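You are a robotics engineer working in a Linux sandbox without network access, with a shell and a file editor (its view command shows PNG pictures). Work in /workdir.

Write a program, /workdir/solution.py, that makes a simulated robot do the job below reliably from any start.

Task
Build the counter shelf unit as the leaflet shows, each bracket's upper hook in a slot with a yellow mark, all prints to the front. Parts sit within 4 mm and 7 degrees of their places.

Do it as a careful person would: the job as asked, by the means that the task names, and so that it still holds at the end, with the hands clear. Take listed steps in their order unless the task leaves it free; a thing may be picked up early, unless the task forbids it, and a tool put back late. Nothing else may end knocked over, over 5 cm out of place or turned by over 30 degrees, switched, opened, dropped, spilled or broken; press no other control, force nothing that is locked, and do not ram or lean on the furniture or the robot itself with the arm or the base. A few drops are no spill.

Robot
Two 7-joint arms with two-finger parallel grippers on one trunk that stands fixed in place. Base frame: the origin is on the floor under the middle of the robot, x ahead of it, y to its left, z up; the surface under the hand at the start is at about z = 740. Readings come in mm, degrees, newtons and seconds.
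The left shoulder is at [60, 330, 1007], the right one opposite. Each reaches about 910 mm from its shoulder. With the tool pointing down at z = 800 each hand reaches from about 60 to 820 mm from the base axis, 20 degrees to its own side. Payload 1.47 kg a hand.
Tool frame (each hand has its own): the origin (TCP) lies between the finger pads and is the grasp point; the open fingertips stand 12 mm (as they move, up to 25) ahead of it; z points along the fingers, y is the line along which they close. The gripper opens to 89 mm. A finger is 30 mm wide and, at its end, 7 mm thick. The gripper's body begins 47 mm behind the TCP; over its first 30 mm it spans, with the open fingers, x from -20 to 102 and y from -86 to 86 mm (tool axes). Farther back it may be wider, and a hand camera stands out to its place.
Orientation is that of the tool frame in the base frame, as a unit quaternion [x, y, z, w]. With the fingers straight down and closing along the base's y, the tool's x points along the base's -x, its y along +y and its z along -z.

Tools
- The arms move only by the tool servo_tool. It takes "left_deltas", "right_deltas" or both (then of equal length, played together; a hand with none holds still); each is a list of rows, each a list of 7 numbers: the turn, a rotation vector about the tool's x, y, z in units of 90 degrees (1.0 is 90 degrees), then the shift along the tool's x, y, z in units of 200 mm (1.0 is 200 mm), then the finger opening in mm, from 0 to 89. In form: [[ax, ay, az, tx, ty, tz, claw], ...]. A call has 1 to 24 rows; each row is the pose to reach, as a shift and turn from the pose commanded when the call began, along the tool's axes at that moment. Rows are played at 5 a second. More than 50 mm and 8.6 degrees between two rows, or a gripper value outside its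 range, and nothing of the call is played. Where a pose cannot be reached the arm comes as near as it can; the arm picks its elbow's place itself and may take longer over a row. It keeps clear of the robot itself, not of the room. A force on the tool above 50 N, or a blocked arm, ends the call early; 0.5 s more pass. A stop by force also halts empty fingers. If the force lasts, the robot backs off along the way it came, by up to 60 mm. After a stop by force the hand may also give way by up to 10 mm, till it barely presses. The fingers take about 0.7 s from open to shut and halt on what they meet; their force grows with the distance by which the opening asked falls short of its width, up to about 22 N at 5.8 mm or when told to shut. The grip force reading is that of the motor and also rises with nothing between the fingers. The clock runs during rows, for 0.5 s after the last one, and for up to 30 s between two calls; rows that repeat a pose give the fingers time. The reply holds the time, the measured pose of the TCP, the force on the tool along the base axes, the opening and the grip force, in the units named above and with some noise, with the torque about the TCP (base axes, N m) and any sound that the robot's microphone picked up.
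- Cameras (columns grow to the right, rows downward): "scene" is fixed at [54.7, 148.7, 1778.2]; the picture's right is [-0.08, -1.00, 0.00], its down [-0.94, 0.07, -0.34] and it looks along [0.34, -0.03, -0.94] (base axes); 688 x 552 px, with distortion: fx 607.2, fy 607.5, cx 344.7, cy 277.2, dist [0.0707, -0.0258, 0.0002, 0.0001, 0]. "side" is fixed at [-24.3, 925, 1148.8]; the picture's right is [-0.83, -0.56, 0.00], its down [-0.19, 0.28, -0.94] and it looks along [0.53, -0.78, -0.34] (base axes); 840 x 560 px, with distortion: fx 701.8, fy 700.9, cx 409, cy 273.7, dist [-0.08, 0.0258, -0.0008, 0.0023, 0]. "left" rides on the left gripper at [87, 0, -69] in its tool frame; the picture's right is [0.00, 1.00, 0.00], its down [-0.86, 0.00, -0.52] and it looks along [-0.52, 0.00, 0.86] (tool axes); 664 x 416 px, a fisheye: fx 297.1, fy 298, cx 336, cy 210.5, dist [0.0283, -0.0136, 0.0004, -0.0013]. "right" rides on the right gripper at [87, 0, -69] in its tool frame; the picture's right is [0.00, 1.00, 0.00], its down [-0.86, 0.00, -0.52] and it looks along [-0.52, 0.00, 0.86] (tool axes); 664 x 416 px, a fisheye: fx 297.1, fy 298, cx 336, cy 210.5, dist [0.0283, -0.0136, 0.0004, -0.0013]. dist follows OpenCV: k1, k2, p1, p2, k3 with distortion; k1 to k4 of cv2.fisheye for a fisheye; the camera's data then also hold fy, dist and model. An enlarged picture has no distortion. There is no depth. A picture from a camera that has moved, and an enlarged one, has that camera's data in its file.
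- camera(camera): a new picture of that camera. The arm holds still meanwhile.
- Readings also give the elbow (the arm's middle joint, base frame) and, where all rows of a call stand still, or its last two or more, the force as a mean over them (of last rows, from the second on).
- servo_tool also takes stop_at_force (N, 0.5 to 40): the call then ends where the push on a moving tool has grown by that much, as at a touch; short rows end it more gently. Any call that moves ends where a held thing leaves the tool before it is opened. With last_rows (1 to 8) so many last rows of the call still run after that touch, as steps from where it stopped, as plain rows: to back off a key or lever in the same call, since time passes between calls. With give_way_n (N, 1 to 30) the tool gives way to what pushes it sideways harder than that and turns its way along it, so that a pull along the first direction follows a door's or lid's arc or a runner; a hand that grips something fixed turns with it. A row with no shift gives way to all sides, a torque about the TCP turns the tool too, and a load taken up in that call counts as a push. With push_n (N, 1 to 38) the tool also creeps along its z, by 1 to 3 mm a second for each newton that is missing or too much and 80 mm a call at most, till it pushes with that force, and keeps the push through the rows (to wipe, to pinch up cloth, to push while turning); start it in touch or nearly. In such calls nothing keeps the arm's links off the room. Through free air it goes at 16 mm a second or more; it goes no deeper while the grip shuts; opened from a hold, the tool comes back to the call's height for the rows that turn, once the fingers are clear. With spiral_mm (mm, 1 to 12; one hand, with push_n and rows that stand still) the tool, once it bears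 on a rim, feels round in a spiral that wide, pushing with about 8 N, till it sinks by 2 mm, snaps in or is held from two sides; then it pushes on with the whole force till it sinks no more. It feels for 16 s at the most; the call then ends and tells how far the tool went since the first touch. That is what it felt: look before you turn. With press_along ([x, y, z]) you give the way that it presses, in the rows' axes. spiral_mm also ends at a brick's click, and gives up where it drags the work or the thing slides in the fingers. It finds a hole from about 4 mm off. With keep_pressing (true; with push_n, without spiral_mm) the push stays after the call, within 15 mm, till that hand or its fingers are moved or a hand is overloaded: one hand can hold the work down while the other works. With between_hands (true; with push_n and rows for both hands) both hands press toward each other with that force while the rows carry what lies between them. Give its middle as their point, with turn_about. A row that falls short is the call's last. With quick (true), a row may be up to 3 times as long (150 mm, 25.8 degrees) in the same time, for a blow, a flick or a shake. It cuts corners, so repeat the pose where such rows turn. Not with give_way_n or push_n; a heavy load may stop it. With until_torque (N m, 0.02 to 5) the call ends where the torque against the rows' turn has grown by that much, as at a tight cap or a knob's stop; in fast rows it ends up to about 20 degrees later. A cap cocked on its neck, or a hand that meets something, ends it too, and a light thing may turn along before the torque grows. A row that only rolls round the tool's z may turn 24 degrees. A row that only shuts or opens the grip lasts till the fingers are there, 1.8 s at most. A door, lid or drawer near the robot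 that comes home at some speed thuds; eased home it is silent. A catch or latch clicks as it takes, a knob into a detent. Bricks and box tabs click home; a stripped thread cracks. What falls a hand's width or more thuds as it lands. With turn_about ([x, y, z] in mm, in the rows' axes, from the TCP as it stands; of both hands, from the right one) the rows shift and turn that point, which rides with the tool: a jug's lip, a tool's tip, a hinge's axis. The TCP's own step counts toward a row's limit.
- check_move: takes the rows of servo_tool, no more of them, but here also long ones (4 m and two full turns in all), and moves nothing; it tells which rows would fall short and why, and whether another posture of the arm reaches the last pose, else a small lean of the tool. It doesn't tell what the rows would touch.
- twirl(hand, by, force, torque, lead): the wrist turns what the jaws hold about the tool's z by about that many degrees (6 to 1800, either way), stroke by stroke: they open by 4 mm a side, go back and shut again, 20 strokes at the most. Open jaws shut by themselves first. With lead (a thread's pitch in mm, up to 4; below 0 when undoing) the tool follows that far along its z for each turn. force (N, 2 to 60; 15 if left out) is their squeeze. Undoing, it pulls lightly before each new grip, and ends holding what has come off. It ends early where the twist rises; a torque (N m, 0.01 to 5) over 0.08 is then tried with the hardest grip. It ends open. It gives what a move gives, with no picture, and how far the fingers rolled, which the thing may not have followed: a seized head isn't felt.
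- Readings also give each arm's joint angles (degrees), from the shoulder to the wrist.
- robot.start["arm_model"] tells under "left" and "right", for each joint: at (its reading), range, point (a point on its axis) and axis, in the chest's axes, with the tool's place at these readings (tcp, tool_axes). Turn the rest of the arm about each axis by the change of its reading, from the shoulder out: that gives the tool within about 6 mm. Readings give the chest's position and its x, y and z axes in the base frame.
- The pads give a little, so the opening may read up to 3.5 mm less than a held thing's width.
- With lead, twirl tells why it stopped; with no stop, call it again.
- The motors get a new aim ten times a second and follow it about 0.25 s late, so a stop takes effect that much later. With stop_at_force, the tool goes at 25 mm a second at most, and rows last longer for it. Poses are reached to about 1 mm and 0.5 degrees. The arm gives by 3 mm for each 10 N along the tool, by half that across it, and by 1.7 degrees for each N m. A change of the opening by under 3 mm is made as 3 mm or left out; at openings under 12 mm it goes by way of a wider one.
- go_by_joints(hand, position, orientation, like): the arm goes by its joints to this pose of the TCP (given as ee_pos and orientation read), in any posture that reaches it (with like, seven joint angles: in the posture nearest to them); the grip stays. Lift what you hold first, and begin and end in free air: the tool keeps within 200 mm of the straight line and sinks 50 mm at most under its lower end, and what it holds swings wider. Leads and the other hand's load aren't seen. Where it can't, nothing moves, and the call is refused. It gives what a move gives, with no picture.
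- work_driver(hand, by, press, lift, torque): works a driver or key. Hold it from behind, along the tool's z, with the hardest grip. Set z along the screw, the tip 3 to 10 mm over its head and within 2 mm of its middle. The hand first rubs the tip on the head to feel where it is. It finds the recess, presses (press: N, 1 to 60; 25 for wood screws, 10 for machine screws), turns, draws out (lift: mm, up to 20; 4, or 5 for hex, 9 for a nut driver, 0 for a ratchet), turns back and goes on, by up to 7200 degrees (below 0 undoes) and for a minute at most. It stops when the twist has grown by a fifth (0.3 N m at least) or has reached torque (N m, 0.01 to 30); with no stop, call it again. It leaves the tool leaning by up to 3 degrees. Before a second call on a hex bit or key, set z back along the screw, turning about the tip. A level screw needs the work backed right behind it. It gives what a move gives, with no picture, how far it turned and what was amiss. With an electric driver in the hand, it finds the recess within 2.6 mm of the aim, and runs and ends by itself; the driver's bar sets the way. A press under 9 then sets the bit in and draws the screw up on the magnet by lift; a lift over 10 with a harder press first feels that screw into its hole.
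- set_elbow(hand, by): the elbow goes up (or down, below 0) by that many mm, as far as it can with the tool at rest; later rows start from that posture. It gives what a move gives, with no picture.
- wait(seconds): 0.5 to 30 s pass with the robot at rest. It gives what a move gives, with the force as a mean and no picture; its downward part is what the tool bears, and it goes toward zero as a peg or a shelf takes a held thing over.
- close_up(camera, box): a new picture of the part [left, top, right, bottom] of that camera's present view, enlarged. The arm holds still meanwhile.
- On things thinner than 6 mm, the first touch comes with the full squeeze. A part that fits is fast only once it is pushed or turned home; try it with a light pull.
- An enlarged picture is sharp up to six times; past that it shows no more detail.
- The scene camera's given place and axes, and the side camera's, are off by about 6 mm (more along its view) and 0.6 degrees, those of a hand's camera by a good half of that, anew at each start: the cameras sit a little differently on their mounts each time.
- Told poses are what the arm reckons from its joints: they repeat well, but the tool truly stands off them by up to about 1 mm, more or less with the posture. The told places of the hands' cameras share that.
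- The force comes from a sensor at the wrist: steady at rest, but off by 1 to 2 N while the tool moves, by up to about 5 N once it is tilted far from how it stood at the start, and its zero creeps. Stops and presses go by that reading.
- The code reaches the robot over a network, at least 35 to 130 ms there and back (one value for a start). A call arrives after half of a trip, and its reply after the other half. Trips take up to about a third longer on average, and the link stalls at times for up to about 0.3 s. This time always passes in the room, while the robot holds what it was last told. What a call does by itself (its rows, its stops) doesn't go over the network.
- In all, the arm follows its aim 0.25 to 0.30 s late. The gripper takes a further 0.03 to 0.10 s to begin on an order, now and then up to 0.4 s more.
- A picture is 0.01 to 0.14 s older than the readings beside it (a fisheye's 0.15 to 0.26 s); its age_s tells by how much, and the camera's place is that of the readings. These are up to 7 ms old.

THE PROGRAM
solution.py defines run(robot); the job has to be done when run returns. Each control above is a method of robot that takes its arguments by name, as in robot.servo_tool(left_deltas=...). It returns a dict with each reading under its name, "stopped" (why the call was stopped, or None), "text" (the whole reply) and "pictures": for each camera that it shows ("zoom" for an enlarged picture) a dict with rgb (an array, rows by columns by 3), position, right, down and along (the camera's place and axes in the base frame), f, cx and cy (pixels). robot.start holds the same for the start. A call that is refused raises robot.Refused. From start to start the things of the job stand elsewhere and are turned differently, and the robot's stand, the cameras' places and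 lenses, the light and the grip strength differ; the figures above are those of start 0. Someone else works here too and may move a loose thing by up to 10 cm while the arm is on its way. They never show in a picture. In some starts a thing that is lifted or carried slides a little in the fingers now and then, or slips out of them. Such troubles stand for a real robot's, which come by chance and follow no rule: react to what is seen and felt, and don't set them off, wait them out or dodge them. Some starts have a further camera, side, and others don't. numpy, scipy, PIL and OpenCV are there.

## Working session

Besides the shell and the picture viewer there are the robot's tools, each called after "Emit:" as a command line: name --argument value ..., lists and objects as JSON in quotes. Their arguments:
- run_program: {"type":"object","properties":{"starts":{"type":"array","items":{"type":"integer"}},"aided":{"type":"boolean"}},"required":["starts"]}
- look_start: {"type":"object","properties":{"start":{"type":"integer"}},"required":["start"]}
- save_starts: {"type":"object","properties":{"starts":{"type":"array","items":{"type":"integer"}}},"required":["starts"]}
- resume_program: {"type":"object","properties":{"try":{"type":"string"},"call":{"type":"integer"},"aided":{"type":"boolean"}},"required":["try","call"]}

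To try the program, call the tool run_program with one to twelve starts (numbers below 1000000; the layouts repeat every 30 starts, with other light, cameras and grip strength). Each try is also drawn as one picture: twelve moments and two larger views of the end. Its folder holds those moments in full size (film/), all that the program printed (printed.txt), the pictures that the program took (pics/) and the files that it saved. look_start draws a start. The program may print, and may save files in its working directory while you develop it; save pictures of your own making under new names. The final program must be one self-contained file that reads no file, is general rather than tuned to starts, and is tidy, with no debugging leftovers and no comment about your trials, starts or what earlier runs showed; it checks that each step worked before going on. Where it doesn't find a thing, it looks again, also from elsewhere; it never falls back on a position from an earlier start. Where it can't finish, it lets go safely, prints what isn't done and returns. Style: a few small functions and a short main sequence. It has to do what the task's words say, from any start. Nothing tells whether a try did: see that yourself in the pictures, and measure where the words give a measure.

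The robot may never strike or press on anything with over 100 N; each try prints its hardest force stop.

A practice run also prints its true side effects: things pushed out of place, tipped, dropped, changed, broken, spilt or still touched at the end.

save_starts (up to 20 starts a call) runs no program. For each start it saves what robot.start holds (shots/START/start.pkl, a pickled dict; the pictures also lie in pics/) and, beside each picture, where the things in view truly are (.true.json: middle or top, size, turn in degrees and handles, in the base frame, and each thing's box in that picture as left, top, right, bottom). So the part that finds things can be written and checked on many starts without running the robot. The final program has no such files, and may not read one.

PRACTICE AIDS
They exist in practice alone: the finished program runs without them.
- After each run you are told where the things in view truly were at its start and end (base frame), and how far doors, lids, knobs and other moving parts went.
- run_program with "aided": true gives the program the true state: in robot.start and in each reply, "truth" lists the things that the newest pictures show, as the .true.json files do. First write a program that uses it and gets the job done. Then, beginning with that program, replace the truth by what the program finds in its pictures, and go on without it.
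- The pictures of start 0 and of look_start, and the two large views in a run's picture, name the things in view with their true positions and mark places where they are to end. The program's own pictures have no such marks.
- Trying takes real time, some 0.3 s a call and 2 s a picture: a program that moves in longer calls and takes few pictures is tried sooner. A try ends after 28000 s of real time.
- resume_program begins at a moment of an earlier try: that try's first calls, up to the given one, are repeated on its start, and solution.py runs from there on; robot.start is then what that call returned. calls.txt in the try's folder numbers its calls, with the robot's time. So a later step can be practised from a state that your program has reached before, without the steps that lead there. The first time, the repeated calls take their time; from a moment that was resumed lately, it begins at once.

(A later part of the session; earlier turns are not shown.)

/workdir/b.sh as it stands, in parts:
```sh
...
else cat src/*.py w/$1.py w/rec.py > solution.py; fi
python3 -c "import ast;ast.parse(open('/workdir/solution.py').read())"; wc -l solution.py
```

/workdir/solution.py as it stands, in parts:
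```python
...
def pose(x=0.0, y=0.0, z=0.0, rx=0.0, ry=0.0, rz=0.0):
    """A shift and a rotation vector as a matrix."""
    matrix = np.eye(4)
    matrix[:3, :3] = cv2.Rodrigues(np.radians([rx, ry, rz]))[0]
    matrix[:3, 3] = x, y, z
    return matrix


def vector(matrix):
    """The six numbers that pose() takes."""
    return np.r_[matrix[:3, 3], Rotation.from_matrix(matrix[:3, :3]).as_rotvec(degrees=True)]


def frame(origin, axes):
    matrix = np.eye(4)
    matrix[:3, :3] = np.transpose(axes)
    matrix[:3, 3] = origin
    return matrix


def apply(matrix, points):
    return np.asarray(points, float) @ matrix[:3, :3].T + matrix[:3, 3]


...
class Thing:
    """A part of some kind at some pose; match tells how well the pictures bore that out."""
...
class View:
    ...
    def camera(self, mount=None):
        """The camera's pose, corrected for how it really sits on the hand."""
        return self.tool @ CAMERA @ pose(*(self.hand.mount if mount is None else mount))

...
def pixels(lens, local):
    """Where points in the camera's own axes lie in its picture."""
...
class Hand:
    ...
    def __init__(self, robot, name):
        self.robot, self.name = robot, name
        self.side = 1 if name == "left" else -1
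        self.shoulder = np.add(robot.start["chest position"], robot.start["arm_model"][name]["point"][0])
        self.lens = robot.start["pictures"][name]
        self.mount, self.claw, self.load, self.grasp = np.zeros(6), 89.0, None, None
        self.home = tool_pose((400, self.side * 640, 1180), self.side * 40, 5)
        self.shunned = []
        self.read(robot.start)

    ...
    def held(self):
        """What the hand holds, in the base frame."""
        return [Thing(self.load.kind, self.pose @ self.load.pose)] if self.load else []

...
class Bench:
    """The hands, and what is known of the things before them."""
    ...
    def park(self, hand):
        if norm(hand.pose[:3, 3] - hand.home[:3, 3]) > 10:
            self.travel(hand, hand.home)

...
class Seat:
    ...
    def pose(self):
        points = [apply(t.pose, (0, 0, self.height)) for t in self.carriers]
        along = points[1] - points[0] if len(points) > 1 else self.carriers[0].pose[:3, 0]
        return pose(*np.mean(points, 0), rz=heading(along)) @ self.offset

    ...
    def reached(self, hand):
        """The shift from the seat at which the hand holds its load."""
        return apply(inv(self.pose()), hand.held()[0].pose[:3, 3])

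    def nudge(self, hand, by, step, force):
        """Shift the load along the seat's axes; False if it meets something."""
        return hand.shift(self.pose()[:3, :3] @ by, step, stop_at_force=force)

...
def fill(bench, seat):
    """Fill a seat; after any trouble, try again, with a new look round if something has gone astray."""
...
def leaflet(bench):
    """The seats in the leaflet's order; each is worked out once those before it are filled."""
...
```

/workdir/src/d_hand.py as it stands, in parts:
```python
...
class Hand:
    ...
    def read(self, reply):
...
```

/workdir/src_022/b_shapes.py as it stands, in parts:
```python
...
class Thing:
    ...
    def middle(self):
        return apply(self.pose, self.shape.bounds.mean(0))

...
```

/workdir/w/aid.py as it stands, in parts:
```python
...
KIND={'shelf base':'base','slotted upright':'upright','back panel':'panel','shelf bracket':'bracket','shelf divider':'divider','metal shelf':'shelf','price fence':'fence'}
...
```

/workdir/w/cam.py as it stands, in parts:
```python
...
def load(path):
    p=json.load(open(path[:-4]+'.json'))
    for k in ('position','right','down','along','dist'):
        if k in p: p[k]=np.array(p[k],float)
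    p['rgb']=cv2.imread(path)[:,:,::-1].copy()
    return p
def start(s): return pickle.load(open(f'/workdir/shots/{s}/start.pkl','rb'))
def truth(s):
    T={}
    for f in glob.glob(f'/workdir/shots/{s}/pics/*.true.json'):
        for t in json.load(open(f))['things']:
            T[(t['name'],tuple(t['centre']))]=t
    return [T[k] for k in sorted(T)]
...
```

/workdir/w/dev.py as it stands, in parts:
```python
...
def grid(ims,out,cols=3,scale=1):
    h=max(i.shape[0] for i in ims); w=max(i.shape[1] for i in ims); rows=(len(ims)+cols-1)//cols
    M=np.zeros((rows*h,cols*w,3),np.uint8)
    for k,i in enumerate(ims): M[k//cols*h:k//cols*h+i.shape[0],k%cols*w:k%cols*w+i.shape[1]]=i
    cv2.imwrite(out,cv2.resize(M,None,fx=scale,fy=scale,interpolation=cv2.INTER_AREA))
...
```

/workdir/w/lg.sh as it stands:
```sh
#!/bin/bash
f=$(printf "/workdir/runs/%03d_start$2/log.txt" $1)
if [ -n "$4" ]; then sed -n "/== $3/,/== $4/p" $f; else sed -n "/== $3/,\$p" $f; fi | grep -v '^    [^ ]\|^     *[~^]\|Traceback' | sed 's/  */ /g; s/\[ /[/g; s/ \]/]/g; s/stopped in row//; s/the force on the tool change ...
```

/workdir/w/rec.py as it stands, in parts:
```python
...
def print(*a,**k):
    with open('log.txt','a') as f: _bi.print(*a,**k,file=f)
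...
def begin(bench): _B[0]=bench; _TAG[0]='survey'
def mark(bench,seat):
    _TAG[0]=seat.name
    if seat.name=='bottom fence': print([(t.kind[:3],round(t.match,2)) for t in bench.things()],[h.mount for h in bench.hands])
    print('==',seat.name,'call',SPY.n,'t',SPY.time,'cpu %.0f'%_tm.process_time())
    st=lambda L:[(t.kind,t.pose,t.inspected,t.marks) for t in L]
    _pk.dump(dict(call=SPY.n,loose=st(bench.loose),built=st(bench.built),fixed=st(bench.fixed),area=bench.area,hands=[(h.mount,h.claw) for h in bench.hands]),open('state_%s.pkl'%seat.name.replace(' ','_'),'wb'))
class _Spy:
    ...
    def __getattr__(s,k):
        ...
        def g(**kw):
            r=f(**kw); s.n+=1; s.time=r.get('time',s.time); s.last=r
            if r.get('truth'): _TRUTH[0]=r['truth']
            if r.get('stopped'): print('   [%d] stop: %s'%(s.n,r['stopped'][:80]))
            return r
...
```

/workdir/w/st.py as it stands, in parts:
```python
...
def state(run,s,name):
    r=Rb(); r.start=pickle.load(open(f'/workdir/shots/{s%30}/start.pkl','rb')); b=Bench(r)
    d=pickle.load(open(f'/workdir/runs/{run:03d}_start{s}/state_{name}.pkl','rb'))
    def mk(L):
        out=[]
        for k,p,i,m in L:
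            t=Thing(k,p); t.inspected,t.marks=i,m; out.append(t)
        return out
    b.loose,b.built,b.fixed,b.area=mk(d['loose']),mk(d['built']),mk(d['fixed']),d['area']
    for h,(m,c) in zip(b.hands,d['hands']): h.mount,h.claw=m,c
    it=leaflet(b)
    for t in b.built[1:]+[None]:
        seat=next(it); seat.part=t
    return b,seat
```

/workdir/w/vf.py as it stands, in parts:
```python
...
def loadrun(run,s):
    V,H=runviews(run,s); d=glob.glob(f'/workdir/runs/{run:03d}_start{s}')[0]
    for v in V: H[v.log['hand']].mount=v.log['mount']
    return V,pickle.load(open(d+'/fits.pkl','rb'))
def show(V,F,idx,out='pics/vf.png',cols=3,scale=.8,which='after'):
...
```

```bash
cd /workdir && cat w/vf.py w/dev.py w/aid.py | head -120; cat > w/tr.py <<'E'
import pickle,sys,numpy as np
np.set_printoptions(precision=1,suppress=True,linewidth=200)
run,s=int(sys.argv[1]),int(sys.argv[2]); V=pickle.load(open(f'/workdir/runs/{run:03d}_start{s}/views.pkl','rb'))
for k in map(int,sys.argv[3].split(',')):
    v=V[k]; print(k,v['tag'],v['call'],v['tool'][:3,3])
    for t in v['truth']:
        if any(w in t['name'] for w in sys.argv[4].split(',')): print('   ',{a:b for a,b in t.items() if a not in('box','boxes')})
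E
python3 w/tr.py 23 63 55,60,65 panel,upright
```

```text
"""vf.py run start fitidx,fitidx.. [scale] : draws fits"""
exec(open('/workdir/w/dev.py').read())
def loadrun(run,s):
    V,H=runviews(run,s); d=glob.glob(f'/workdir/runs/{run:03d}_start{s}')[0]
    for v in V: H[v.log['hand']].mount=v.log['mount']
    return V,pickle.load(open(d+'/fits.pkl','rb'))
def show(V,F,idx,out='pics/vf.png',cols=3,scale=.8,which='after'):
    ims=[]
    for k in idx:
        f=F[k]; t=Thing(f['kind'],f[which]); o=[] if f['tag']=='held' else hiders(t,[Thing(*x) for x in f['things']])
        for i in f['views']:
            v=V[i]; bl=v.blocks
            if f['tag']=='held': v.blocks=bl[:1]
            im=draw(v,[t],o,gain=1.5); v.blocks=bl
            cv2.putText(im,'%d v%d %s %.2f'%(k,i,f['kind'],f['match']),(5,18),0,.6,(0,255,255),2); ims.append(im)
    grid(ims,out,cols,scale)
if __name__=='__main__':
    V,F=loadrun(int(sys.argv[1]),int(sys.argv[2]))
    if len(sys.argv)<4:
        for k,f in enumerate(F): print(k,f['seat'],f['tag'],f['kind'],'%.2f'%f['match'],f['views'])
    else: show(V,F,[int(k) for k in sys.argv[3].split(',')],scale=float(sys.argv[4]) if len(sys.argv)>4 else .8)
"""offline helpers: exec the src files and wrap recorded pictures"""
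import sys,glob,json,pickle,re,numpy as np,cv2
np.set_printoptions(precision=2,suppress=True,linewidth=200)
for f in sorted(glob.glob('/workdir/src/*.py')): exec(compile(open(f).read(),f,'exec'))
def loadpic(path):
    p=json.load(open(path[:-4]+'.json')); p['rgb']=cv2.imread(path)[:,:,::-1].copy(); return p
class FakeHand:
    def __init__(s,m=None): s.mount=np.zeros(6) if m is None else np.array(m,float)
def toldframe(p): return frame(p['position'],[p[k] for k in('right','down','along')])
def oldview(run,n,base,hand,opening=89):
    g=lambda n:loadpic(glob.glob(f'/workdir/runs/{run:03d}_*/pics/{n:03d}_*.png')[0])
    return View(g(n),hand,toldframe(g(base))@inv(CAMERA),opening)
def draw(view,things,others=(),scale=1,gain=1.0,hand=False):
    im=view.picture['rgb'][:,:,::-1].astype(float); im=(255*(im/255)**(1/gain)).astype(np.uint8)
    im=cv2.resize(im,None,fx=scale,fy=scale,interpolation=cv2.INTER_CUBIC)
    for t in things:
        e=apply(t.pose,t.shape.edges).mean(1); s=view.sees(e,[*things,*others]); uv=(view.project(e[s])+.5)*scale-.5
        for u,v in uv: cv2.circle(im,(int(u*16),int(v*16)),int(12*max(1,scale**.5)),(255,0,255) if t.kind in('header',) else (0,255,0),-1,cv2.LINE_AA,4)
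    if hand:
        for b in view.blocks[0][1]:
            for a,c in wires(*b.T):
                uv=(view.project(apply(view.tool,np.linspace(a,c,12)))+.5)*scale-.5
                cv2.polylines(im,[np.clip(uv,-5000,5000).astype(np.int32)],False,(0,255,255),1)
    return im
def grid(ims,out,cols=3,scale=1):
    h=max(i.shape[0] for i in ims); w=max(i.shape[1] for i in ims); rows=(len(ims)+cols-1)//cols
    M=np.zeros((rows*h,cols*w,3),np.uint8)
    for k,i in enumerate(ims): M[k//cols*h:k//cols*h+i.shape[0],k%cols*w:k%cols*w+i.shape[1]]=i
    cv2.imwrite(out,cv2.resize(M,None,fx=scale,fy=scale,interpolation=cv2.INTER_AREA))
def runviews(run,start=None,use='tcp'):
    d=glob.glob(f'/workdir/runs/{run:03d}_start{"*" if start is None else start}')[0]
    L=pickle.load(open(d+'/views.pkl','rb')); files=[f for f in sorted(glob.glob(d+'/pics/*.png'),key=lambda f:int(f.split('/')[-1].split('_')[0])) if not f.split('/')[-1].startswith('000_')]
    H={'left':FakeHand(),'right':FakeHand()}; out=[]
    for l,f in zip(L,files):
        p=dict(l['pic']); p['rgb']=cv2.imread(f)[:,:,::-1].copy(); H[l['hand']].name=l['hand']
        v=View(p,H[l['hand']],l['tool'],l['opening'],Thing(*l['load']) if l.get('load') else None); v.log=l; v.tag=l['tag']; v.file=f
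        if use=='cam': v.tool=toldframe(p)@inv(CAMERA)
        out.append(v)
    return out,H
"""truth -> Things (dev only)"""
KIND={'shelf base':'base','slotted upright':'upright','back panel':'panel','shelf bracket':'bracket','shelf divider':'divider','metal shelf':'shelf','price fence':'fence'}
def thing_of(t):
    k=KIND.get(t['name'],'header' if 'header' in t['name'] else None)
    if k is None: return None
    P=pose(*t['centre'],rz=t['yaw']+(90 if k=='bracket' else 0))
    T=Thing(k,P@pose(*-SHAPES[k].bounds.mean(0))); T.truth=t; return T
def layout_truth(s):
    out=[]
    for f in glob.glob(f'/workdir/shots/{s%30}/pics/*.true.json')+glob.glob(f'/workdir/shots/{s%30}/*.true.json'):
        d=json.load(open(f)); d=d if isinstance(d,list) else d.get('things',d)
        for t in d:
            if not any(o['name']==t['name'] and norm(np.subtract(o['centre'],t['centre']))<3 for o in out): out.append(t)
    return out
55 lower panel 293 [ 599.3  115.  1115.4]
    {'name': 'slotted upright', 'centre': [690.0, 106.0, 864.0], 'size': [34.0, 20.0, 232.0], 'yaw': -6.0, 'tilt': 0, 'foot_top_z': [748.0, 980.0]}
    {'name': 'back panel', 'centre': [467.0, -147.0, 794.0], 'size': [187.0, 3.0, 97.0], 'yaw': -90.0, 'tilt': 3, 'foot_top_z': [746.0, 843.0]}
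    {'name': 'slotted upright', 'centre': [481.0, 127.0, 864.0], 'size': [34.0, 20.0, 232.0], 'yaw': -6.0, 'tilt': 0, 'foot_top_z': [748.0, 980.0]}
    {'name': 'back panel', 'centre': [585.0, 117.0, 1058.0], 'size': [187.0, 3.0, 97.0], 'yaw': -6.0, 'tilt': 2, 'foot_top_z': [1007.0, 1109.0]}
60 lower panel 361 [ 600.3  114.4 1115.3]
    {'name': 'slotted upright', 'centre': [690.0, 106.0, 864.0], 'size': [34.0, 20.0, 232.0], 'yaw': -6.0, 'tilt': 0, 'foot_top_z': [748.0, 980.0]}
    {'name': 'back panel', 'centre': [467.0, -147.0, 794.0], 'size': [187.0, 3.0, 97.0], 'yaw': -90.0, 'tilt': 3, 'foot_top_z': [746.0, 843.0]}
    {'name': 'slotted upright', 'centre': [481.0, 127.0, 864.0], 'size': [34.0, 20.0, 232.0], 'yaw': -6.0, 'tilt': 0, 'foot_top_z': [748.0, 980.0]}
    {'name': 'back panel', 'centre': [590.0, 115.0, 1051.0], 'size': [187.0, 3.0, 97.0], 'yaw': -5.0, 'tilt': 4, 'foot_top_z': [997.0, 1106.0]}
65 lower panel 434 [ 599.2  114.8 1115.7]
    {'name': 'slotted upright', 'centre': [690.0, 106.0, 864.0], 'size': [34.0, 20.0, 232.0], 'yaw': -6.0, 'tilt': 0, 'foot_top_z': [748.0, 980.0]}
    {'name': 'back panel', 'centre': [467.0, -147.0, 794.0], 'size': [187.0, 3.0, 97.0], 'yaw': -90.0, 'tilt': 3, 'foot_top_z': [746.0, 843.0]}
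    {'name': 'slotted upright', 'centre': [481.0, 127.0, 864.0], 'size': [34.0, 20.0, 232.0], 'yaw': -6.0, 'tilt': 0, 'foot_top_z': [748.0, 980.0]}
    {'name': 'back panel', 'centre': [589.0, 116.0, 1051.0], 'size': [187.0, 3.0, 97.0], 'yaw': -6.0, 'tilt': 4, 'foot_top_z': [996.0, 1107.0]}
```

```bash
cd /workdir && python3 w/vf.py 23 63 | grep "lower panel" | head -12; python3 - <<'E'
__name__='x'
exec(open('/workdir/w/vf.py').read())
V,F=loadrun(23,63)
idx=[k for k,f in enumerate(F) if f['seat']=='lower panel'][2:5]
show(V,F,idx,scale=.8)
E
```

```text
21 lower panel  panel 0.69 [48, 49]
22 lower panel  panel 0.70 [50]
23 lower panel  upright 0.70 [51, 52]
24 lower panel  upright 0.68 [53, 54]
25 lower panel held panel 0.82 [55]
26 lower panel slid panel 0.84 [55]
27 lower panel  upright 0.70 [56, 57]
28 lower panel  upright 0.70 [58, 59]
29 lower panel held panel 0.81 [60]
30 lower panel slid panel 0.85 [60]
31 lower panel  upright 0.71 [61, 62]
32 lower panel  upright 0.62 [63, 64]
```

View /workdir/pics/vf.png

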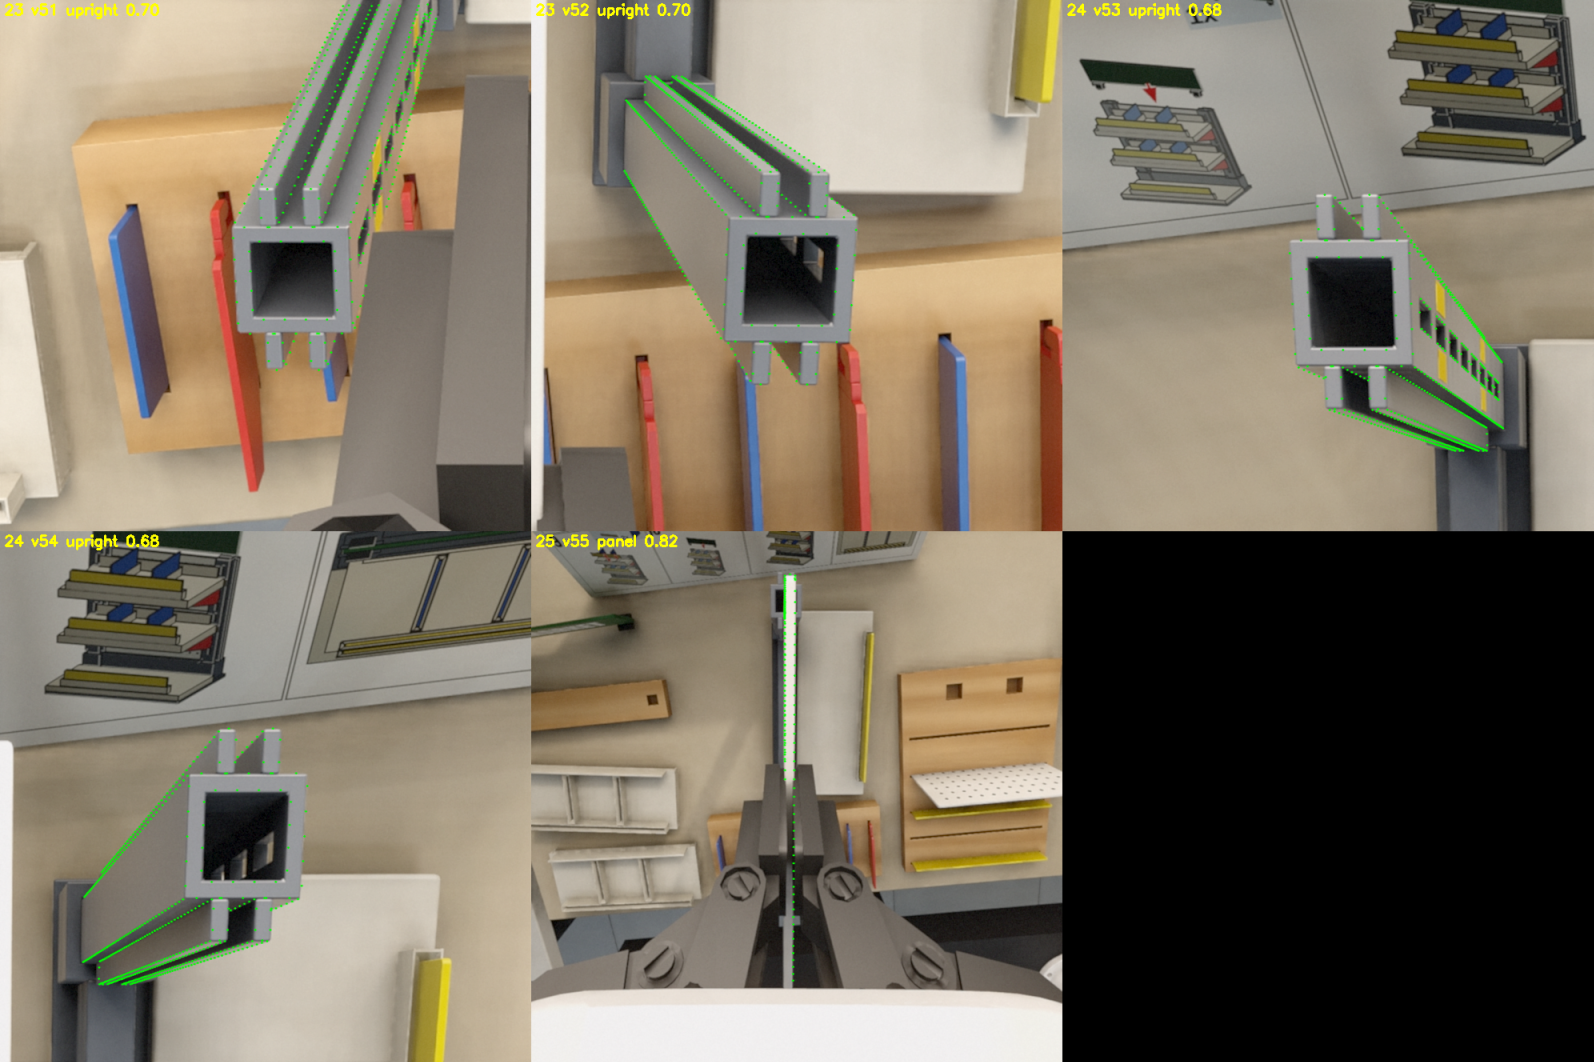

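```bash
cd /workdir && cat > w/res.py <<'E'
"""res.py RUN START seat_name [xN] : dev build that resumes at the mark of that seat"""
import sys,pickle,glob,base64,zlib,numpy as np,subprocess
run,s,name=int(sys.argv[1]),int(sys.argv[2]),sys.argv[3]; D=f'/workdir/runs/{run:03d}_start{s}'
d=pickle.load(open(f'{D}/state_{name}.pkl','rb'))
if 'start' not in d:
    st=pickle.load(open(f'/workdir/shots/{s%30}/start.pkl','rb')); V=pickle.load(open(D+'/views.pkl','rb'))
    d['start']=dict(arm_model=st['arm_model'],pictures={h:next(v['pic'] for v in V if v['hand']==h) for h in('left','right')})
def plain(x):
    if isinstance(x,np.ndarray): return ('A',x.tolist())
    if isinstance(x,np.generic): return x.item()
    if isinstance(x,dict): return {k:plain(v) for k,v in x.items()}
    if isinstance(x,(list,tuple)): return [plain(v) for v in x]
    return x
src=''.join(open(f).read() for f in sorted(glob.glob('/workdir/src/*.py')))
src+=f'''
_STATE={plain(d)!r}
def _un(x):
    if isinstance(x,tuple): return np.array(x[1])
    if isinstance(x,dict): return {{k:_un(v) for k,v in x.items()}}
    if isinstance(x,list): return [_un(v) for v in x]
    return x
def restore(robot):
    d=_un(_STATE); st=dict(robot.start); st.update(d['start']); robot.n=d['call']
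    for p in st['pictures'].values(): p['rgb']=np.zeros((416,664,3),np.uint8)
    st['stopped']=None; robot.start=st; b=Bench(robot)
    def mk(L):
        out=[]
        for k,p,i,m in L:
            t=Thing(k,p); t.inspected,t.marks=i,m; out.append(t)
        return out
    b.loose,b.built,b.fixed,b.area=mk(d['loose']),mk(d['built']),mk(d['fixed']),d['area']
    for h,(m,c) in zip(b.hands,d['hands']): h.mount,h.claw=m,c
    begin(b); it=leaflet(b)
    for t in b.built[1:]+[None]:
        seat=next(it); seat.part=t
    return b,seat,it
UNTIL={sys.argv[5].replace('_',' ') if len(sys.argv)>5 else None!r}
def run(robot):
    bench,seat,rest=restore(robot)
    for seat in itertools.chain([seat],rest):
        if seat.name==UNTIL: break
        mark(bench,seat); fill(bench,seat)
    else:
        for hand in bench.hands: bench.park(hand)
'''
if len(sys.argv)>4 and sys.argv[4]!='-': src+=open(f'/workdir/w/{sys.argv[4]}.py').read()
open('/workdir/solution.py','w').write(src+open('/workdir/w/rec.py').read()); compile(open('/workdir/solution.py').read(),'s','exec')
print('resume',D.split('/')[-1],'call',d['call'])
E
python3 - <<'E'
s=open('/workdir/w/rec.py').read()
s=s.replace("_pk.dump(dict(call=SPY.n,","_pk.dump(dict(call=SPY.n,start=dict(arm_model=SPY.start['arm_model'],pictures={h.name:{k:x for k,x in h.lens.items() if k!='rgb'} for h in bench.hands}),")
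s=s.replace("""            r=f(**kw); s.n+=1;""","""            r=f(**kw); s.n+=1; s.kw=kw;""")
open('/workdir/w/rec.py','w').write(s)
E
cat > w/x7.py <<'E'
def spy(hand,seat,tag):
    r=hand.robot
    for cam in ('scene','side'):
        try: p=r.camera(camera=cam)['pictures'][cam]
        except Exception: continue
        C=frame(p['position'],[p[k] for k in('right','down','along')])
        for c in seat.carriers:
            u,v=pixels(p,apply(inv(C),apply(c.pose,(0,0,232))))
            z=r.close_up(camera=cam,box=[int(u-35),int(v-35),int(u+35),int(v+35)])
            cv2.imwrite('spy_%s_%s_%d.png'%(tag,cam,seat.carriers.index(c)),z['pictures']['zoom']['rgb'][:,:,::-1])
    print(tag,[ (t['centre'],t['yaw'],t['tilt'],t['foot_top_z']) for t in _TRUTH[0] if 'panel' in t['name'] or 'upr' in t['name']])
def feel_in(hand,seat):
    spy(hand,seat,'a')
    for k in range(12):
        ok=seat.nudge(hand,np.array([0,0,-0.9]),1,3)
        print(k,ok,seat.reached(hand),hand.force,SPY.last['left_ft_torque'],vector(inv(seat.pose())@hand.held()[0].pose)[3:])
        if not ok: break
    spy(hand,seat,'b')
    raise RuntimeError('end')
E
python3 w/res.py 23 63 lower_panel x7; ls runs/023_start63/pics | head -5
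```

```text
resume 023_start63 call 254
000_left.json
000_left.png
000_right.json
000_right.png
000_scene.json
```

Emit:
resume_program --try "023_start63" --call 254 --aided true

```text
start 63: the program ran to its end; ended at 524 s after 76 calls; force stops 0; side effects: su panel1 is still touched; picture: runs/024_start63/film.png
truly, at the start (base frame, mm): shelf base middle [581.0, 69.0, 761.0], turned -6.0 degrees; slotted upright middle [674.0, -49.0, 856.0], turned 19.0 degrees; back panel middle [467.0, -147.0, 794.0], turned -90.0 degrees; slotted upright middle [290.0, -128.0, 856.0], turned -107.0 degrees; back panel middle [522.0, -147.0, 794.0], turned -90.0 degrees; shelf bracket middle [362.0, 197.0, 765.0], turned -90.0 degrees; shelf divider middle [375.0, 229.0, 764.0], turned 0.0 degrees; shelf bracket middle [362.0, 135.0, 765.0], turned -90.0 degrees; shelf divider middle [375.0, 167.0, 764.0], turned 0.0 degrees; metal shelf middle [349.0, 385.0, 757.0], turned -93.0 degrees; price fence middle [372.0, -147.0, 761.0], turned -90.0 degrees; shelf bracket middle [362.0, 73.0, 765.0], turned -90.0 degrees; shelf divider middle [375.0, 105.0, 764.0], turned 0.0 degrees; shelf bracket middle [362.0, 11.0, 765.0], turned -90.0 degrees; shelf divider middle [375.0, 43.0, 764.0], turned 0.0 degrees; metal shelf middle [481.0, 398.0, 757.0], turned -98.0 degrees
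truly, at the end (base frame, mm): shelf base middle [581.0, 69.0, 761.0], turned -6.0 degrees; slotted upright middle [691.0, 106.0, 864.0], turned -6.0 degrees; back panel middle [467.0, -147.0, 794.0], turned -90.0 degrees; slotted upright middle [481.0, 127.0, 864.0], turned -6.0 degrees; back panel middle [591.0, 115.0, 1021.0], turned -6.0 degrees; shelf bracket middle [362.0, 197.0, 765.0], turned -90.0 degrees; shelf divider middle [375.0, 229.0, 764.0], turned 0.0 degrees; shelf bracket middle [362.0, 135.0, 765.0], turned -90.0 degrees; shelf divider middle [375.0, 167.0, 764.0], turned 0.0 degrees; metal shelf middle [349.0, 385.0, 757.0], turned -93.0 degrees; price fence middle [576.0, 12.0, 778.0], turned -6.0 degrees; shelf bracket middle [362.0, 73.0, 765.0], turned -90.0 degrees; shelf divider middle [375.0, 105.0, 764.0], turned 0.0 degrees; shelf bracket middle [362.0, 11.0, 765.0], turned -90.0 degrees; shelf divider middle [375.0, 43.0, 764.0], turned 0.0 degrees; metal shelf middle [481.0, 398.0, 757.0], turned -98.0 degrees
EXC lower panel RuntimeError('end')
```

```bash
cd /workdir && w/lg.sh 24 63 "lower panel" | cut -c1-330; ls runs/024_start63; python3 - <<'E'
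exec(open('/workdir/w/dev.py').read())
grid([cv2.imread(f) for f in sorted(glob.glob('/workdir/runs/024_start63/spy*'))],'pics/vf.png',4,.6)
E
```

```text
== lower panel call 254 t 0 cpu 1
 plan left 5.8 [-11.28 -0. 106.08 -0. -160. -0.]
 fit panel 0.69 [-0.95 -0.07 -0.33 -0.16 -0.15 -0.11] v [0, 1]
 fit panel 0.72 [-0.06 0.13 0.01 0.07 -0.01 0.08] v [2]
 gripped 3.2 [-0.1 -0.1 0.4] [0.39 0. -0.02 -0. -0.1 -0.]
 fit upright 0.70 [0.02 -0.46 0.75 -0.03 -0.05 -0.02] v [3, 4]
 fit upright 0.68 [-0.3 0.16 -0.24 -0.02 0.02 -0.43] v [5, 6]
 fit held panel 0.83 [-0.03 -0.07 0.03 0.17 -0.01 0.1] v [7]
 fit slid panel 0.85 [-0.03 -0.07 0.85 0.18 0.01 0.1] v [7]
 at [-0.01 0.1 203.44]
a [([690.0, 106.0, 864.0], -6.0, 0, [748.0, 980.0]), ([467.0, -147.0, 794.0], -90.0, 3, [746.0, 843.0]), ([481.0, 127.0, 864.0], -6.0, 0, [748.0, 980.0]), ([589.0, 116.0, 1029.0], -6.0, 2, [976.0, 108
0 True [-0.01 0.1 202.44] [0.2 0.3 -0.5] [-0.01, 0.04, 0.01] [-2.64 0.52 -179.91]
1 True [-0.02 0.2 201.24] [0.4 0.3 -0.2] [-0.03, 0.08, 0.0] [-2.64 0.52 -179.91]
2 True [-0.02 0.2 200.14] [0.6 0.1 -0.4] [0.01, 0.09, 0.01] [-2.64 0.52 -179.91]
3 True [-0.02 0.2 200.14] [0.4 0.3 -0.6] [-0.02, 0.06, 0.0] [-2.64 0.52 -179.91]
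4 True [0.5 0.14 199.61] [0.2 0.3 1.3] [-0.01, -0.06, 0.01] [-2.46 0.53 -179.91]
5 True [1.26 0.19 199.33] [0.2 0.3 2.5] [-0.01, -0.15, 0.01] [-1.9 0.56 -179.92]
6 True [1.34 0.47 198.98] [0.1 0.2 3.7] [-0.04, -0.2, 0.01] [-1.54 0.4 -179.94]
7 True [1.57 0.09 198.88] [-0.3 0.6 4.] [-0.08, -0.25, 0.0] [-1.54 0.4 -179.94]
8 True [1.92 -0.28 198.15] [-0.7 0.6 4.5] [-0.06, -0.28, 0.01] [-1.36 0.41 -179.94]
9 True [1.38 0.06 197.55] [-0.6 0.3 4.8] [-0.03, -0.2, 0.01] [-1.36 0.41 -179.94]
10 True [1.32 -0.34 197.35] [-1.2 0.4 5.3] [-0.02, -0.21, 0.03] [-1.36 0.41 -179.94]
11 True [0.57 0.18 196.45] [-2.1 0.5 5.7] [-0.03, -0.24, 0.02] [-1.36 0.41 -179.94]
b [([691.0, 106.0, 864.0], -6.0, 1, [748.0, 980.0]), ([467.0, -147.0, 794.0], -90.0, 3, [746.0, 843.0]), ([481.0, 127.0, 864.0], -6.0, 0, [748.0, 980.0]), ([591.0, 115.0, 1021.0], -6.0, 5, [965.0, 107
  1405, in run
  1344, in run
  1263, in fill
  1217, in put
  1365, in feel_in
RuntimeError: end

calls 330 sim 523.6 real 90 cpu 7
calls.txt
film
film.png
fits.pkl
log.txt
pics
printed.txt
solution.py
spy_a_scene_0.png
spy_a_scene_1.png
spy_a_side_0.png
spy_a_side_1.png
spy_b_scene_0.png
spy_b_scene_1.png
spy_b_side_0.png
spy_b_side_1.png
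state_lower_panel.pkl
truth.pkl
views.pkl
```

View /workdir/pics/vf.png

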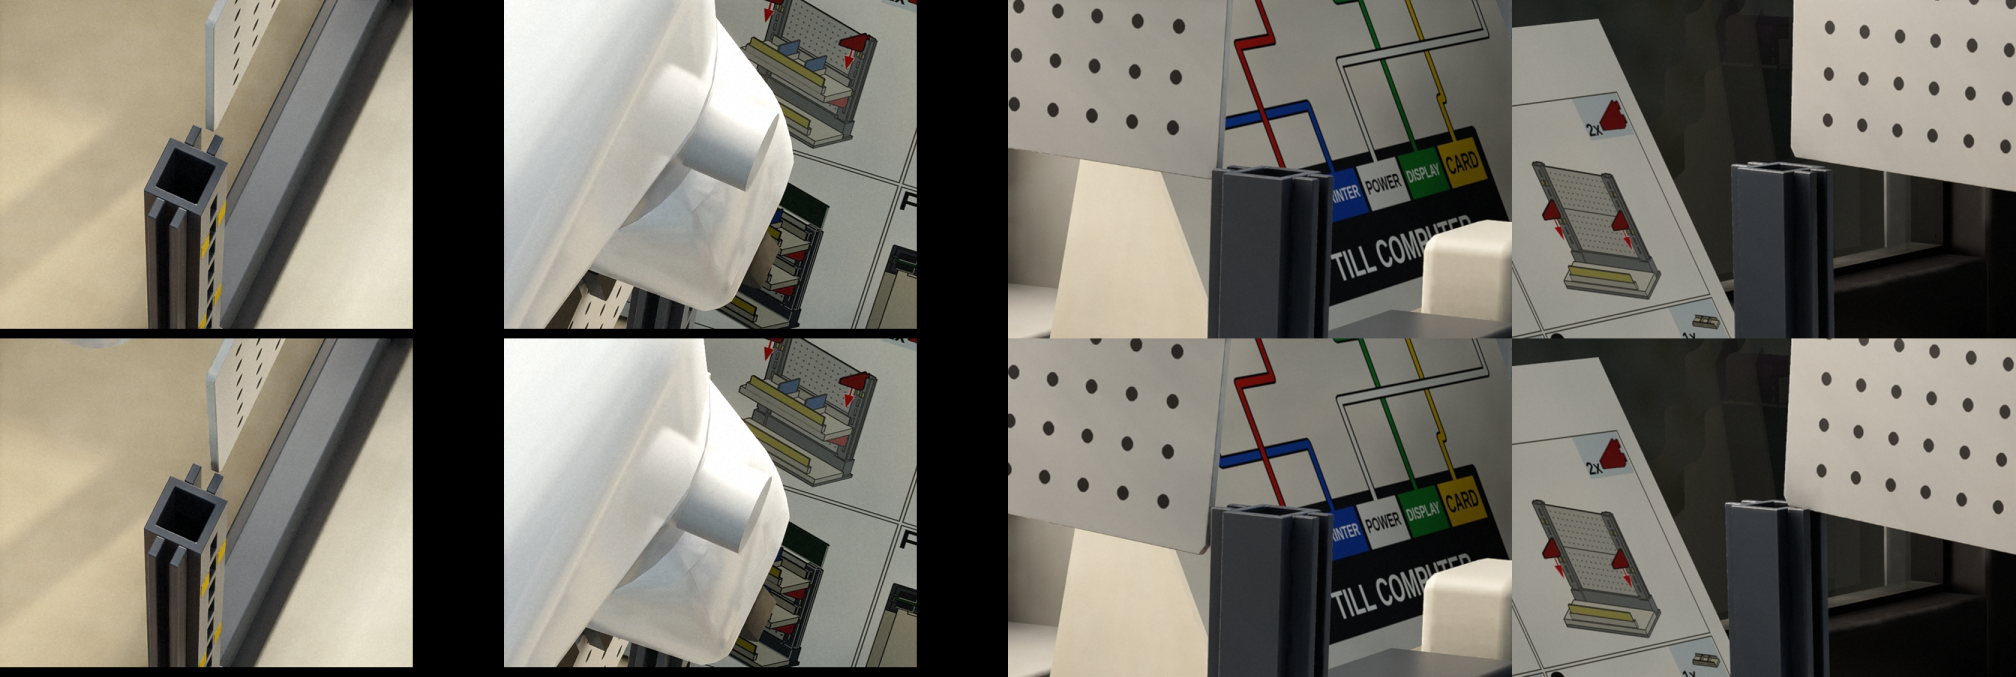

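```bash
cd /workdir && cat > w/slide.py <<'E'
exec(open('/workdir/w/dev.py').read()); exec(open('/workdir/w/aid.py').read())
np.set_printoptions(precision=0)
run=int(sys.argv[1])
for d in sorted(glob.glob(f'/workdir/runs/{run:03d}_start*')):
    V=pickle.load(open(d+'/views.pkl','rb')); print(d.split('/')[-1]); last=None; seen=set()
    for k,v in enumerate(V):
        if not v['load'] or not v['truth']: last=None; continue
        T=Thing(v['load'][0],v['tool']@v['load'][1]); c=[t for t in v['truth'] if KIND.get(t['name'])==T.kind]
        c=[t for t in c if norm(t['centre']-T.middle())<30]
        if not c: continue
        t=c[0]; off=T.pose[:3,:3].T@(t['centre']-T.middle()); tilt=np.degrees(np.arccos(T.pose[2,2])); seen.add(v['tag'])
        if norm(off-(0 if last is None else last))>2.2: print('  ',k,v['call'],v['tag'],'off(part)',off,'tool',v['tool'][:3,:3].T@(t['centre']-T.middle()),'tilt %d vs %.0f'%(t['tilt'],tilt),'first' if last is None else '')
        last=off
    print('   seats seen',len(seen))
E
python3 w/slide.py 23; python3 w/slide.py 24
```

```text
023_start61
   55 285 lower panel off(part) [ 0.  0. -4.] tool [-1.  0.  4.] tilt 1 vs 2 
   83 478 lower right bracket off(part) [-1.  0. -3.] tool [3. 0. 2.] tilt 6 vs 0 first
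   seats seen 11
023_start63
   56 348 lower panel off(part) [-3.  0. -6.] tool [0. 0. 7.] tilt 4 vs 1 
   76 646 lower panel off(part) [-12.   0. -10.] tool [ 8.  0. 14.] tilt 19 vs 1 
   seats seen 4
023_start64
   70 400 upper panel off(part) [-4.  0.  0.] tool [-4. -0. -1.] tilt 4 vs 2 first
   75 501 upper panel off(part) [-16.   1.  15.] tool [-15.  -1. -16.] tilt 46 vs 1 
   seats seen 5
023_start66
   seats seen 0
023_start67
   33 165 left upright off(part) [-1.  1. -3.] tool [ 0. -1.  3.] tilt 0 vs 0 first
   45 233 right upright off(part) [-0.  0. -4.] tool [1. 0. 4.] tilt 1 vs 0 
   51 283 lower panel off(part) [ 2. -0. -5.] tool [0. 0. 5.] tilt 1 vs 2 first
   56 381 lower panel off(part) [ 8.  0. -6.] tool [ 6. -0.  9.] tilt 10 vs 2 
   61 539 lower panel off(part) [17.  1. -5.] tool [14. -1. 11.] tilt 21 vs 1 
   66 655 lower panel off(part) [21.  0. -4.] tool [18. -0. 11.] tilt 25 vs 1 
   67 658 lower panel off(part) [ 18. -15.  -3.] tool [16. 15.  9.] tilt 30 vs 2 
   68 662 lower panel off(part) [19.  2. -6.] tool [16. -2. 12.] tilt 23 vs 1 
   71 773 lower panel off(part) [22.  1. -6.] tool [19. -1. 13.] tilt 25 vs 2 
   77 854 lower panel off(part) [24. -1. -7.] tool [20.  1. 15.] tilt 28 vs 1 
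   seats seen 4
023_start68
   seats seen 12
023_start69
   33 161 left upright off(part) [  1.   0. -15.] tool [ 4. -0. 14.] tilt 0 vs 0 first
   51 263 lower panel off(part) [-3. -0. -3.] tool [ 1. -0.  4.] tilt 4 vs 1 first
   56 342 lower panel off(part) [-7. -0. -6.] tool [ 3. -0.  9.] tilt 12 vs 1 
   61 420 lower panel off(part) [-11.  -1.  -8.] tool [ 5. -1. 12.] tilt 19 vs 2 
   63 427 lower panel off(part) [-14.  -0. -10.] tool [ 7. -0. 16.] tilt 23 vs 2 
   seats seen 4
023_start70
   33 157 left upright off(part) [-0.  0. -2.] tool [-1.  0.  2.] tilt 0 vs 0 first
   43 218 right upright off(part) [-0. -0. -4.] tool [-0. -0.  4.] tilt 0 vs 0 first
   95 579 lower shelf off(part) [-0. -0. -3.] tool [0. 0. 3.] tilt 3 vs 0 
   120 780 lower left divider off(part) [ 0.  0. -3.] tool [-0.  0.  3.] tilt 0 vs 0 
   seats seen 15
023_start82
   33 160 left upright off(part) [  1.   1. -19.] tool [ 0. -1. 19.] tilt 0 vs 0 first
   191 1184 upper right divider off(part) [ 1.  1. -5.] tool [-2.  1.  5.] tilt 0 vs 0 first
   seats seen 15
023_start85
   71 409 upper panel off(part) [-3.  1. -0.] tool [-2. -1.  1.] tilt 12 vs 2 first
   78 437 upper panel off(part) [-3.  0. -0.] tool [-3. -0.  0.] tilt 12 vs 1 first
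   85 468 upper panel off(part) [-3.  0. -1.] tool [-3. -0.  1.] tilt 12 vs 2 first
   92 497 upper panel off(part) [-2.  1. -1.] tool [-2. -1.  1.] tilt 12 vs 2 first
   99 525 upper panel off(part) [-2.  1. -1.] tool [-2. -1.  1.] tilt 12 vs 2 first
   seats seen 5
024_start63
   seats seen 1
```

```bash
cd /workdir
f() { w/lg.sh 23 $1 "$2" | grep -v "stop:" | head -$3 | cut -c1-${4:-200}; }; f 85 "lower panel" 34 420; echo; f 64 "upper panel" 14; echo;  f 66 "left upright" 5 700; echo; f 68 "lower shelf" 8 700; f 68 "upper shelf" 4 700
```

```text
== lower panel call 245 t 414.1 cpu 135
 plan right 5.1 [-27.26 -0. 96.57 -0. -150. -0.]
 fit panel 0.71 [-1.67 -0.09 -1.14 -0.21 -0.05 -0.07] v [48, 49]
 fit panel 0.87 [0.05 -0.2 0.01 -0.2 0.01 0.02] v [50]
 gripped 3.1 [2.6 0.2 -0.2] [-0.37 -0. 0.39 -0. 0.04 -0.]
 fit upright 0.72 [-0.8 1.39 -0.45 -0.04 -0.11 -0.01] v [51, 52]
 fit upright 0.69 [0.27 0.07 0.1 -0.2 -0.08 -0.04] v [53, 54]
 fit held panel 0.81 [0.01 0.03 -0.01 -0.11 0. -0.01] v [55]
 fit slid panel 0.80 [-0. 0.03 -0.35 -0.11 0.01 -0.01] v [55]
 at [-0.06 0.09 203.27]
 felt [0. 0. 177.] at [0.03 -0.09 177.67] [0.5 -0.1 -0.2]
 felt [0. 0. -4.] at [-0.03 0.08 -0.08] [1.6 -0.4 4.]
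 fit seated panel 0.80 [-0. 0.16 -0.27 -0.08 -0.12 0.32] v [56, 57]
== upper panel call 313 t 518.9 cpu 142
 plan left 0.2 [2.22 -0. 93.7 -0. -175. -0.]
 fit panel 0.73 [-0.06 -0.09 0.4 -0.55 0.1 -0.27] v [58, 59]
 fit panel 0.77 [-0.01 -0.1 -0.01 0.07 0. -0.01] v [60]
 gripped 2.7 [-0.4 0.6 0.7] [-0.19 0. 0.64 -0. 0.11 0.]
 fit upright 0.69 [0.99 0.33 0.19 0.13 0.1 -0.09] v [61, 62]
 fit upright 0.70 [0.33 -0.16 0.4 0.14 0.2 -0.31] v [63, 64]
 fit held panel 0.71 [0.01 0.07 -0.01 -0. 0. -0.11] v [65]
 fit slid panel 0.76 [0.09 0.07 -0.41 0. 0.57 -0.12] v [65]
 at [-0.17 -0.2 105.79]
 felt [0. 0. 80.] at [-0.37 -0. 79.39] [0. 0. 0.]
 felt [0. 0. -4.] at [-0.11 0.22 0.6] [-1.3 0.1 6.]
 fit seated panel 0.63 [-6.26 -1.22 0.64 0.02 -0.01 -0.05] v [66, 67]
upper panel: the upper panel is not in its place
 plan left 0.8 [2.22 0. 93.7 179.83 0. -7.85]
 fit panel 0.61 [0.23 -1.28 -0.02 -0.76 -0.04 0.02] v [68, 69]
 fit panel 0.82 [-0.01 1.18 0.05 0.77 -0. 0.11] v [70]
 gripped 2.7 [0.1 -0.1 0.4] [-0.9 0. 0.22 -0. -0.24 0.]
 fit upright 0.13 [0.79 0.47 -0.2 -0.23 0.52 -0.02] v [71, 72]
upper panel: the upright is not where it was
[('she', 0.48, array([380., 402., 757.])), ('she', 0.49, array([506., 406., 757.])), ('fen', 0.54, array([344., -136., 760.])), ('fen', 0.54, array([425., -139., 760.])), ('div', 0.63, array([342., 12

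== upper panel call 310 t 523.0 cpu 140
 plan left 0.5 [2.22 0. 93.7 179.83 0. -7.85]
 fit panel 0.74 [-1.1 -0.92 0.37 -0.81 0.1 -0.21] v [57, 58]
 fit panel 0.85 [-0.05 0. -0.03 0.04 -0.02 -0.02] v [59]
 gripped 3.3 [0.2 0.5 2.5] [-0.19 -0. 0.56 -0. 0.08 0.]
 fit upright 0.75 [1.06 0.41 -0.02 0.14 -0.19 -0.57] v [60, 61]
 fit upright 0.76 [0.3 1.24 -0.06 0.17 0.09 -0.24] v [62, 63]
 fit held panel 0.69 [-0.03 0.02 -0.09 -0.14 -0.02 -0.09] v [64]
 fit slid panel 0.73 [0.03 0. -2.43 -0.09 -0.08 -0.07] v [64]
 at [-0.13 0.22 106.55]
 felt [0. 0. 80.] at [0.07 0.41 80.05] [-0.4 0.4 -0.1]
 felt [0. 0. -4.] at [0.97 0.37 0.39] [-0.4 0.6 5.8]
 fit seated panel 0.61 [5.22 -2.32 -0.17 -1.6 -0.02 0.02] v [65, 66]
upper panel: the upper panel is not in its place

== left upright call 139 t 289.9 cpu 129
left upright: no upright is within reach
[('she', 0.5, array([543., 457., 756.])), ('she', 0.5, array([420., 449., 755.])), ('pan', 0.62, array([565., -95., 794.])), ('pan', 0.56, array([510., -93., 794.])), ('fen', 0.57, array([456., -87., 
left upright: no upright is within reach
[('she', 0.57, array([542., 457., 757.])), ('she', 0.52, array([420., 448., 755.])), ('pan', 0.62, array([564., -96., 794.])), ('pan', 0.61, array([509., -93., 794.])), ('fen', 0.58, array([456., -90.

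== lower shelf call 521 t 840.5 cpu 157
 inspect shelf [(0.47, 0.0), (0.65, 0.0)]
 fit shelf 0.66 [0. -0.03 0.1 -0.08 -0.01 -0.] v [88, 89]
 plan left 3.8 [0. -9.31 32.25 -124.72 124.72 5.45]
 fit shelf 0.65 [0.3 0.27 -0.36 -0.13 0.06 0.15] v [90, 91]
 fit shelf 0.09 [0.07 -0.17 -0.19 -0.02 0.02 0.03] v [92]
lower shelf: the shelf is not where it was
[('she', 0.55, array([363., 350., 754.])), ('fen', 0.58, array([329., -194., 761.])), ('fen', 0.53, array([413., -195., 761.])), ('div', 0.52, array([361., -9., 763.])), ('div', 0.53, array([358., 54.
== upper shelf call 958 t 1506.5 cpu 215
upper shelf: no shelf is within reach
[('fen', 0.58, array([413., -196., 761.])), ('div', 0.55, array([361., -10., 763.])), ('div', 0.53, array([357., 53., 763.])), ('hea', 0.62, array([656., 331., 783.])), ('bas', 0.46, array([520., 53.,
upper shelf: no shelf is within reach
```

```bash
cd /workdir && grep -m1 "^\[('she'" runs/023_start66/log.txt | sed 's/array//g; s/  */ /g' | cut -c1-900; head -1 runs/023_start66/log.txt | cut -c1-400; cat w/t2.py | head -30; python3 - <<'E'
__name__='x'
exec(open('/workdir/w/vf.py').read())
V,F=loadrun(23,68)
k=[i for i,v in enumerate(V) if v.tag=='upper shelf'][:10]
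grid([V[i].picture['rgb'][:,:,::-1] for i in k[5:9]],'pics/vf.png',2,1)
E
```

```text
[('she', 0.54), ('she', 0.53), ('pan', 0.62), ('pan', 0.57), ('fen', 0.59), ('fen', 0.57), ('fen', 0.55), ('div', 0.55), ('div', 0.49), ('div', 0.49), ('div', 0.5), ('bra', 0.53), ('bra', 0.5), ('bra', 0.51), ('bra', 0.51), ('hea', 0.58), ('upr', 0.59), ('upr', 0.56), ('bas', 0.43), ('lea', 0.46)] [([-0.29, -0.05, -8.24, -0.17, 0.04, 0.14]), ([-2.22, 2.26, -1.18, -0.12, 0.28, -0.08])]
[('she', 0.54), ('she', 0.53), ('pan', 0.62), ('pan', 0.57), ('fen', 0.59), ('fen', 0.57), ('fen', 0.55), ('div', 0.55), ('div', 0.49), ('div', 0.49), ('div', 0.5), ('bra', 0.53), ('bra', 0.5), ('bra', 0.51), ('bra', 0.51), ('hea', 0.58), ('upr', 0.59), ('upr', 0.56), ('bas', 0.43), ('lea', 0.46)] [array([-0.29, -0.05, -8.24, -0.17,  0.04,  0.14]), array([-2.22,  2.26, -1.18, -0.12,  0.28, -0.08])
__name__='x'
exec(open('/workdir/w/vf.py').read())
V,F=loadrun(18,12); f=F[0]
t0=Thing(f['kind'],f['after']@pose(3.3)); o=hiders(t0,[Thing(*x) for x in f['things']]); vs=[V[i] for i in f['views']]
sp=resting_spread(t0,3,1)
for dx in(-8,-6,-4,-2,0,2,4,6,8):
    r=fit(Thing(t0.kind,t0.pose@pose(dx)),vs,o,sp); print(dx,vector(inv(t0.pose)@r.pose),'%.2f'%r.match)
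```

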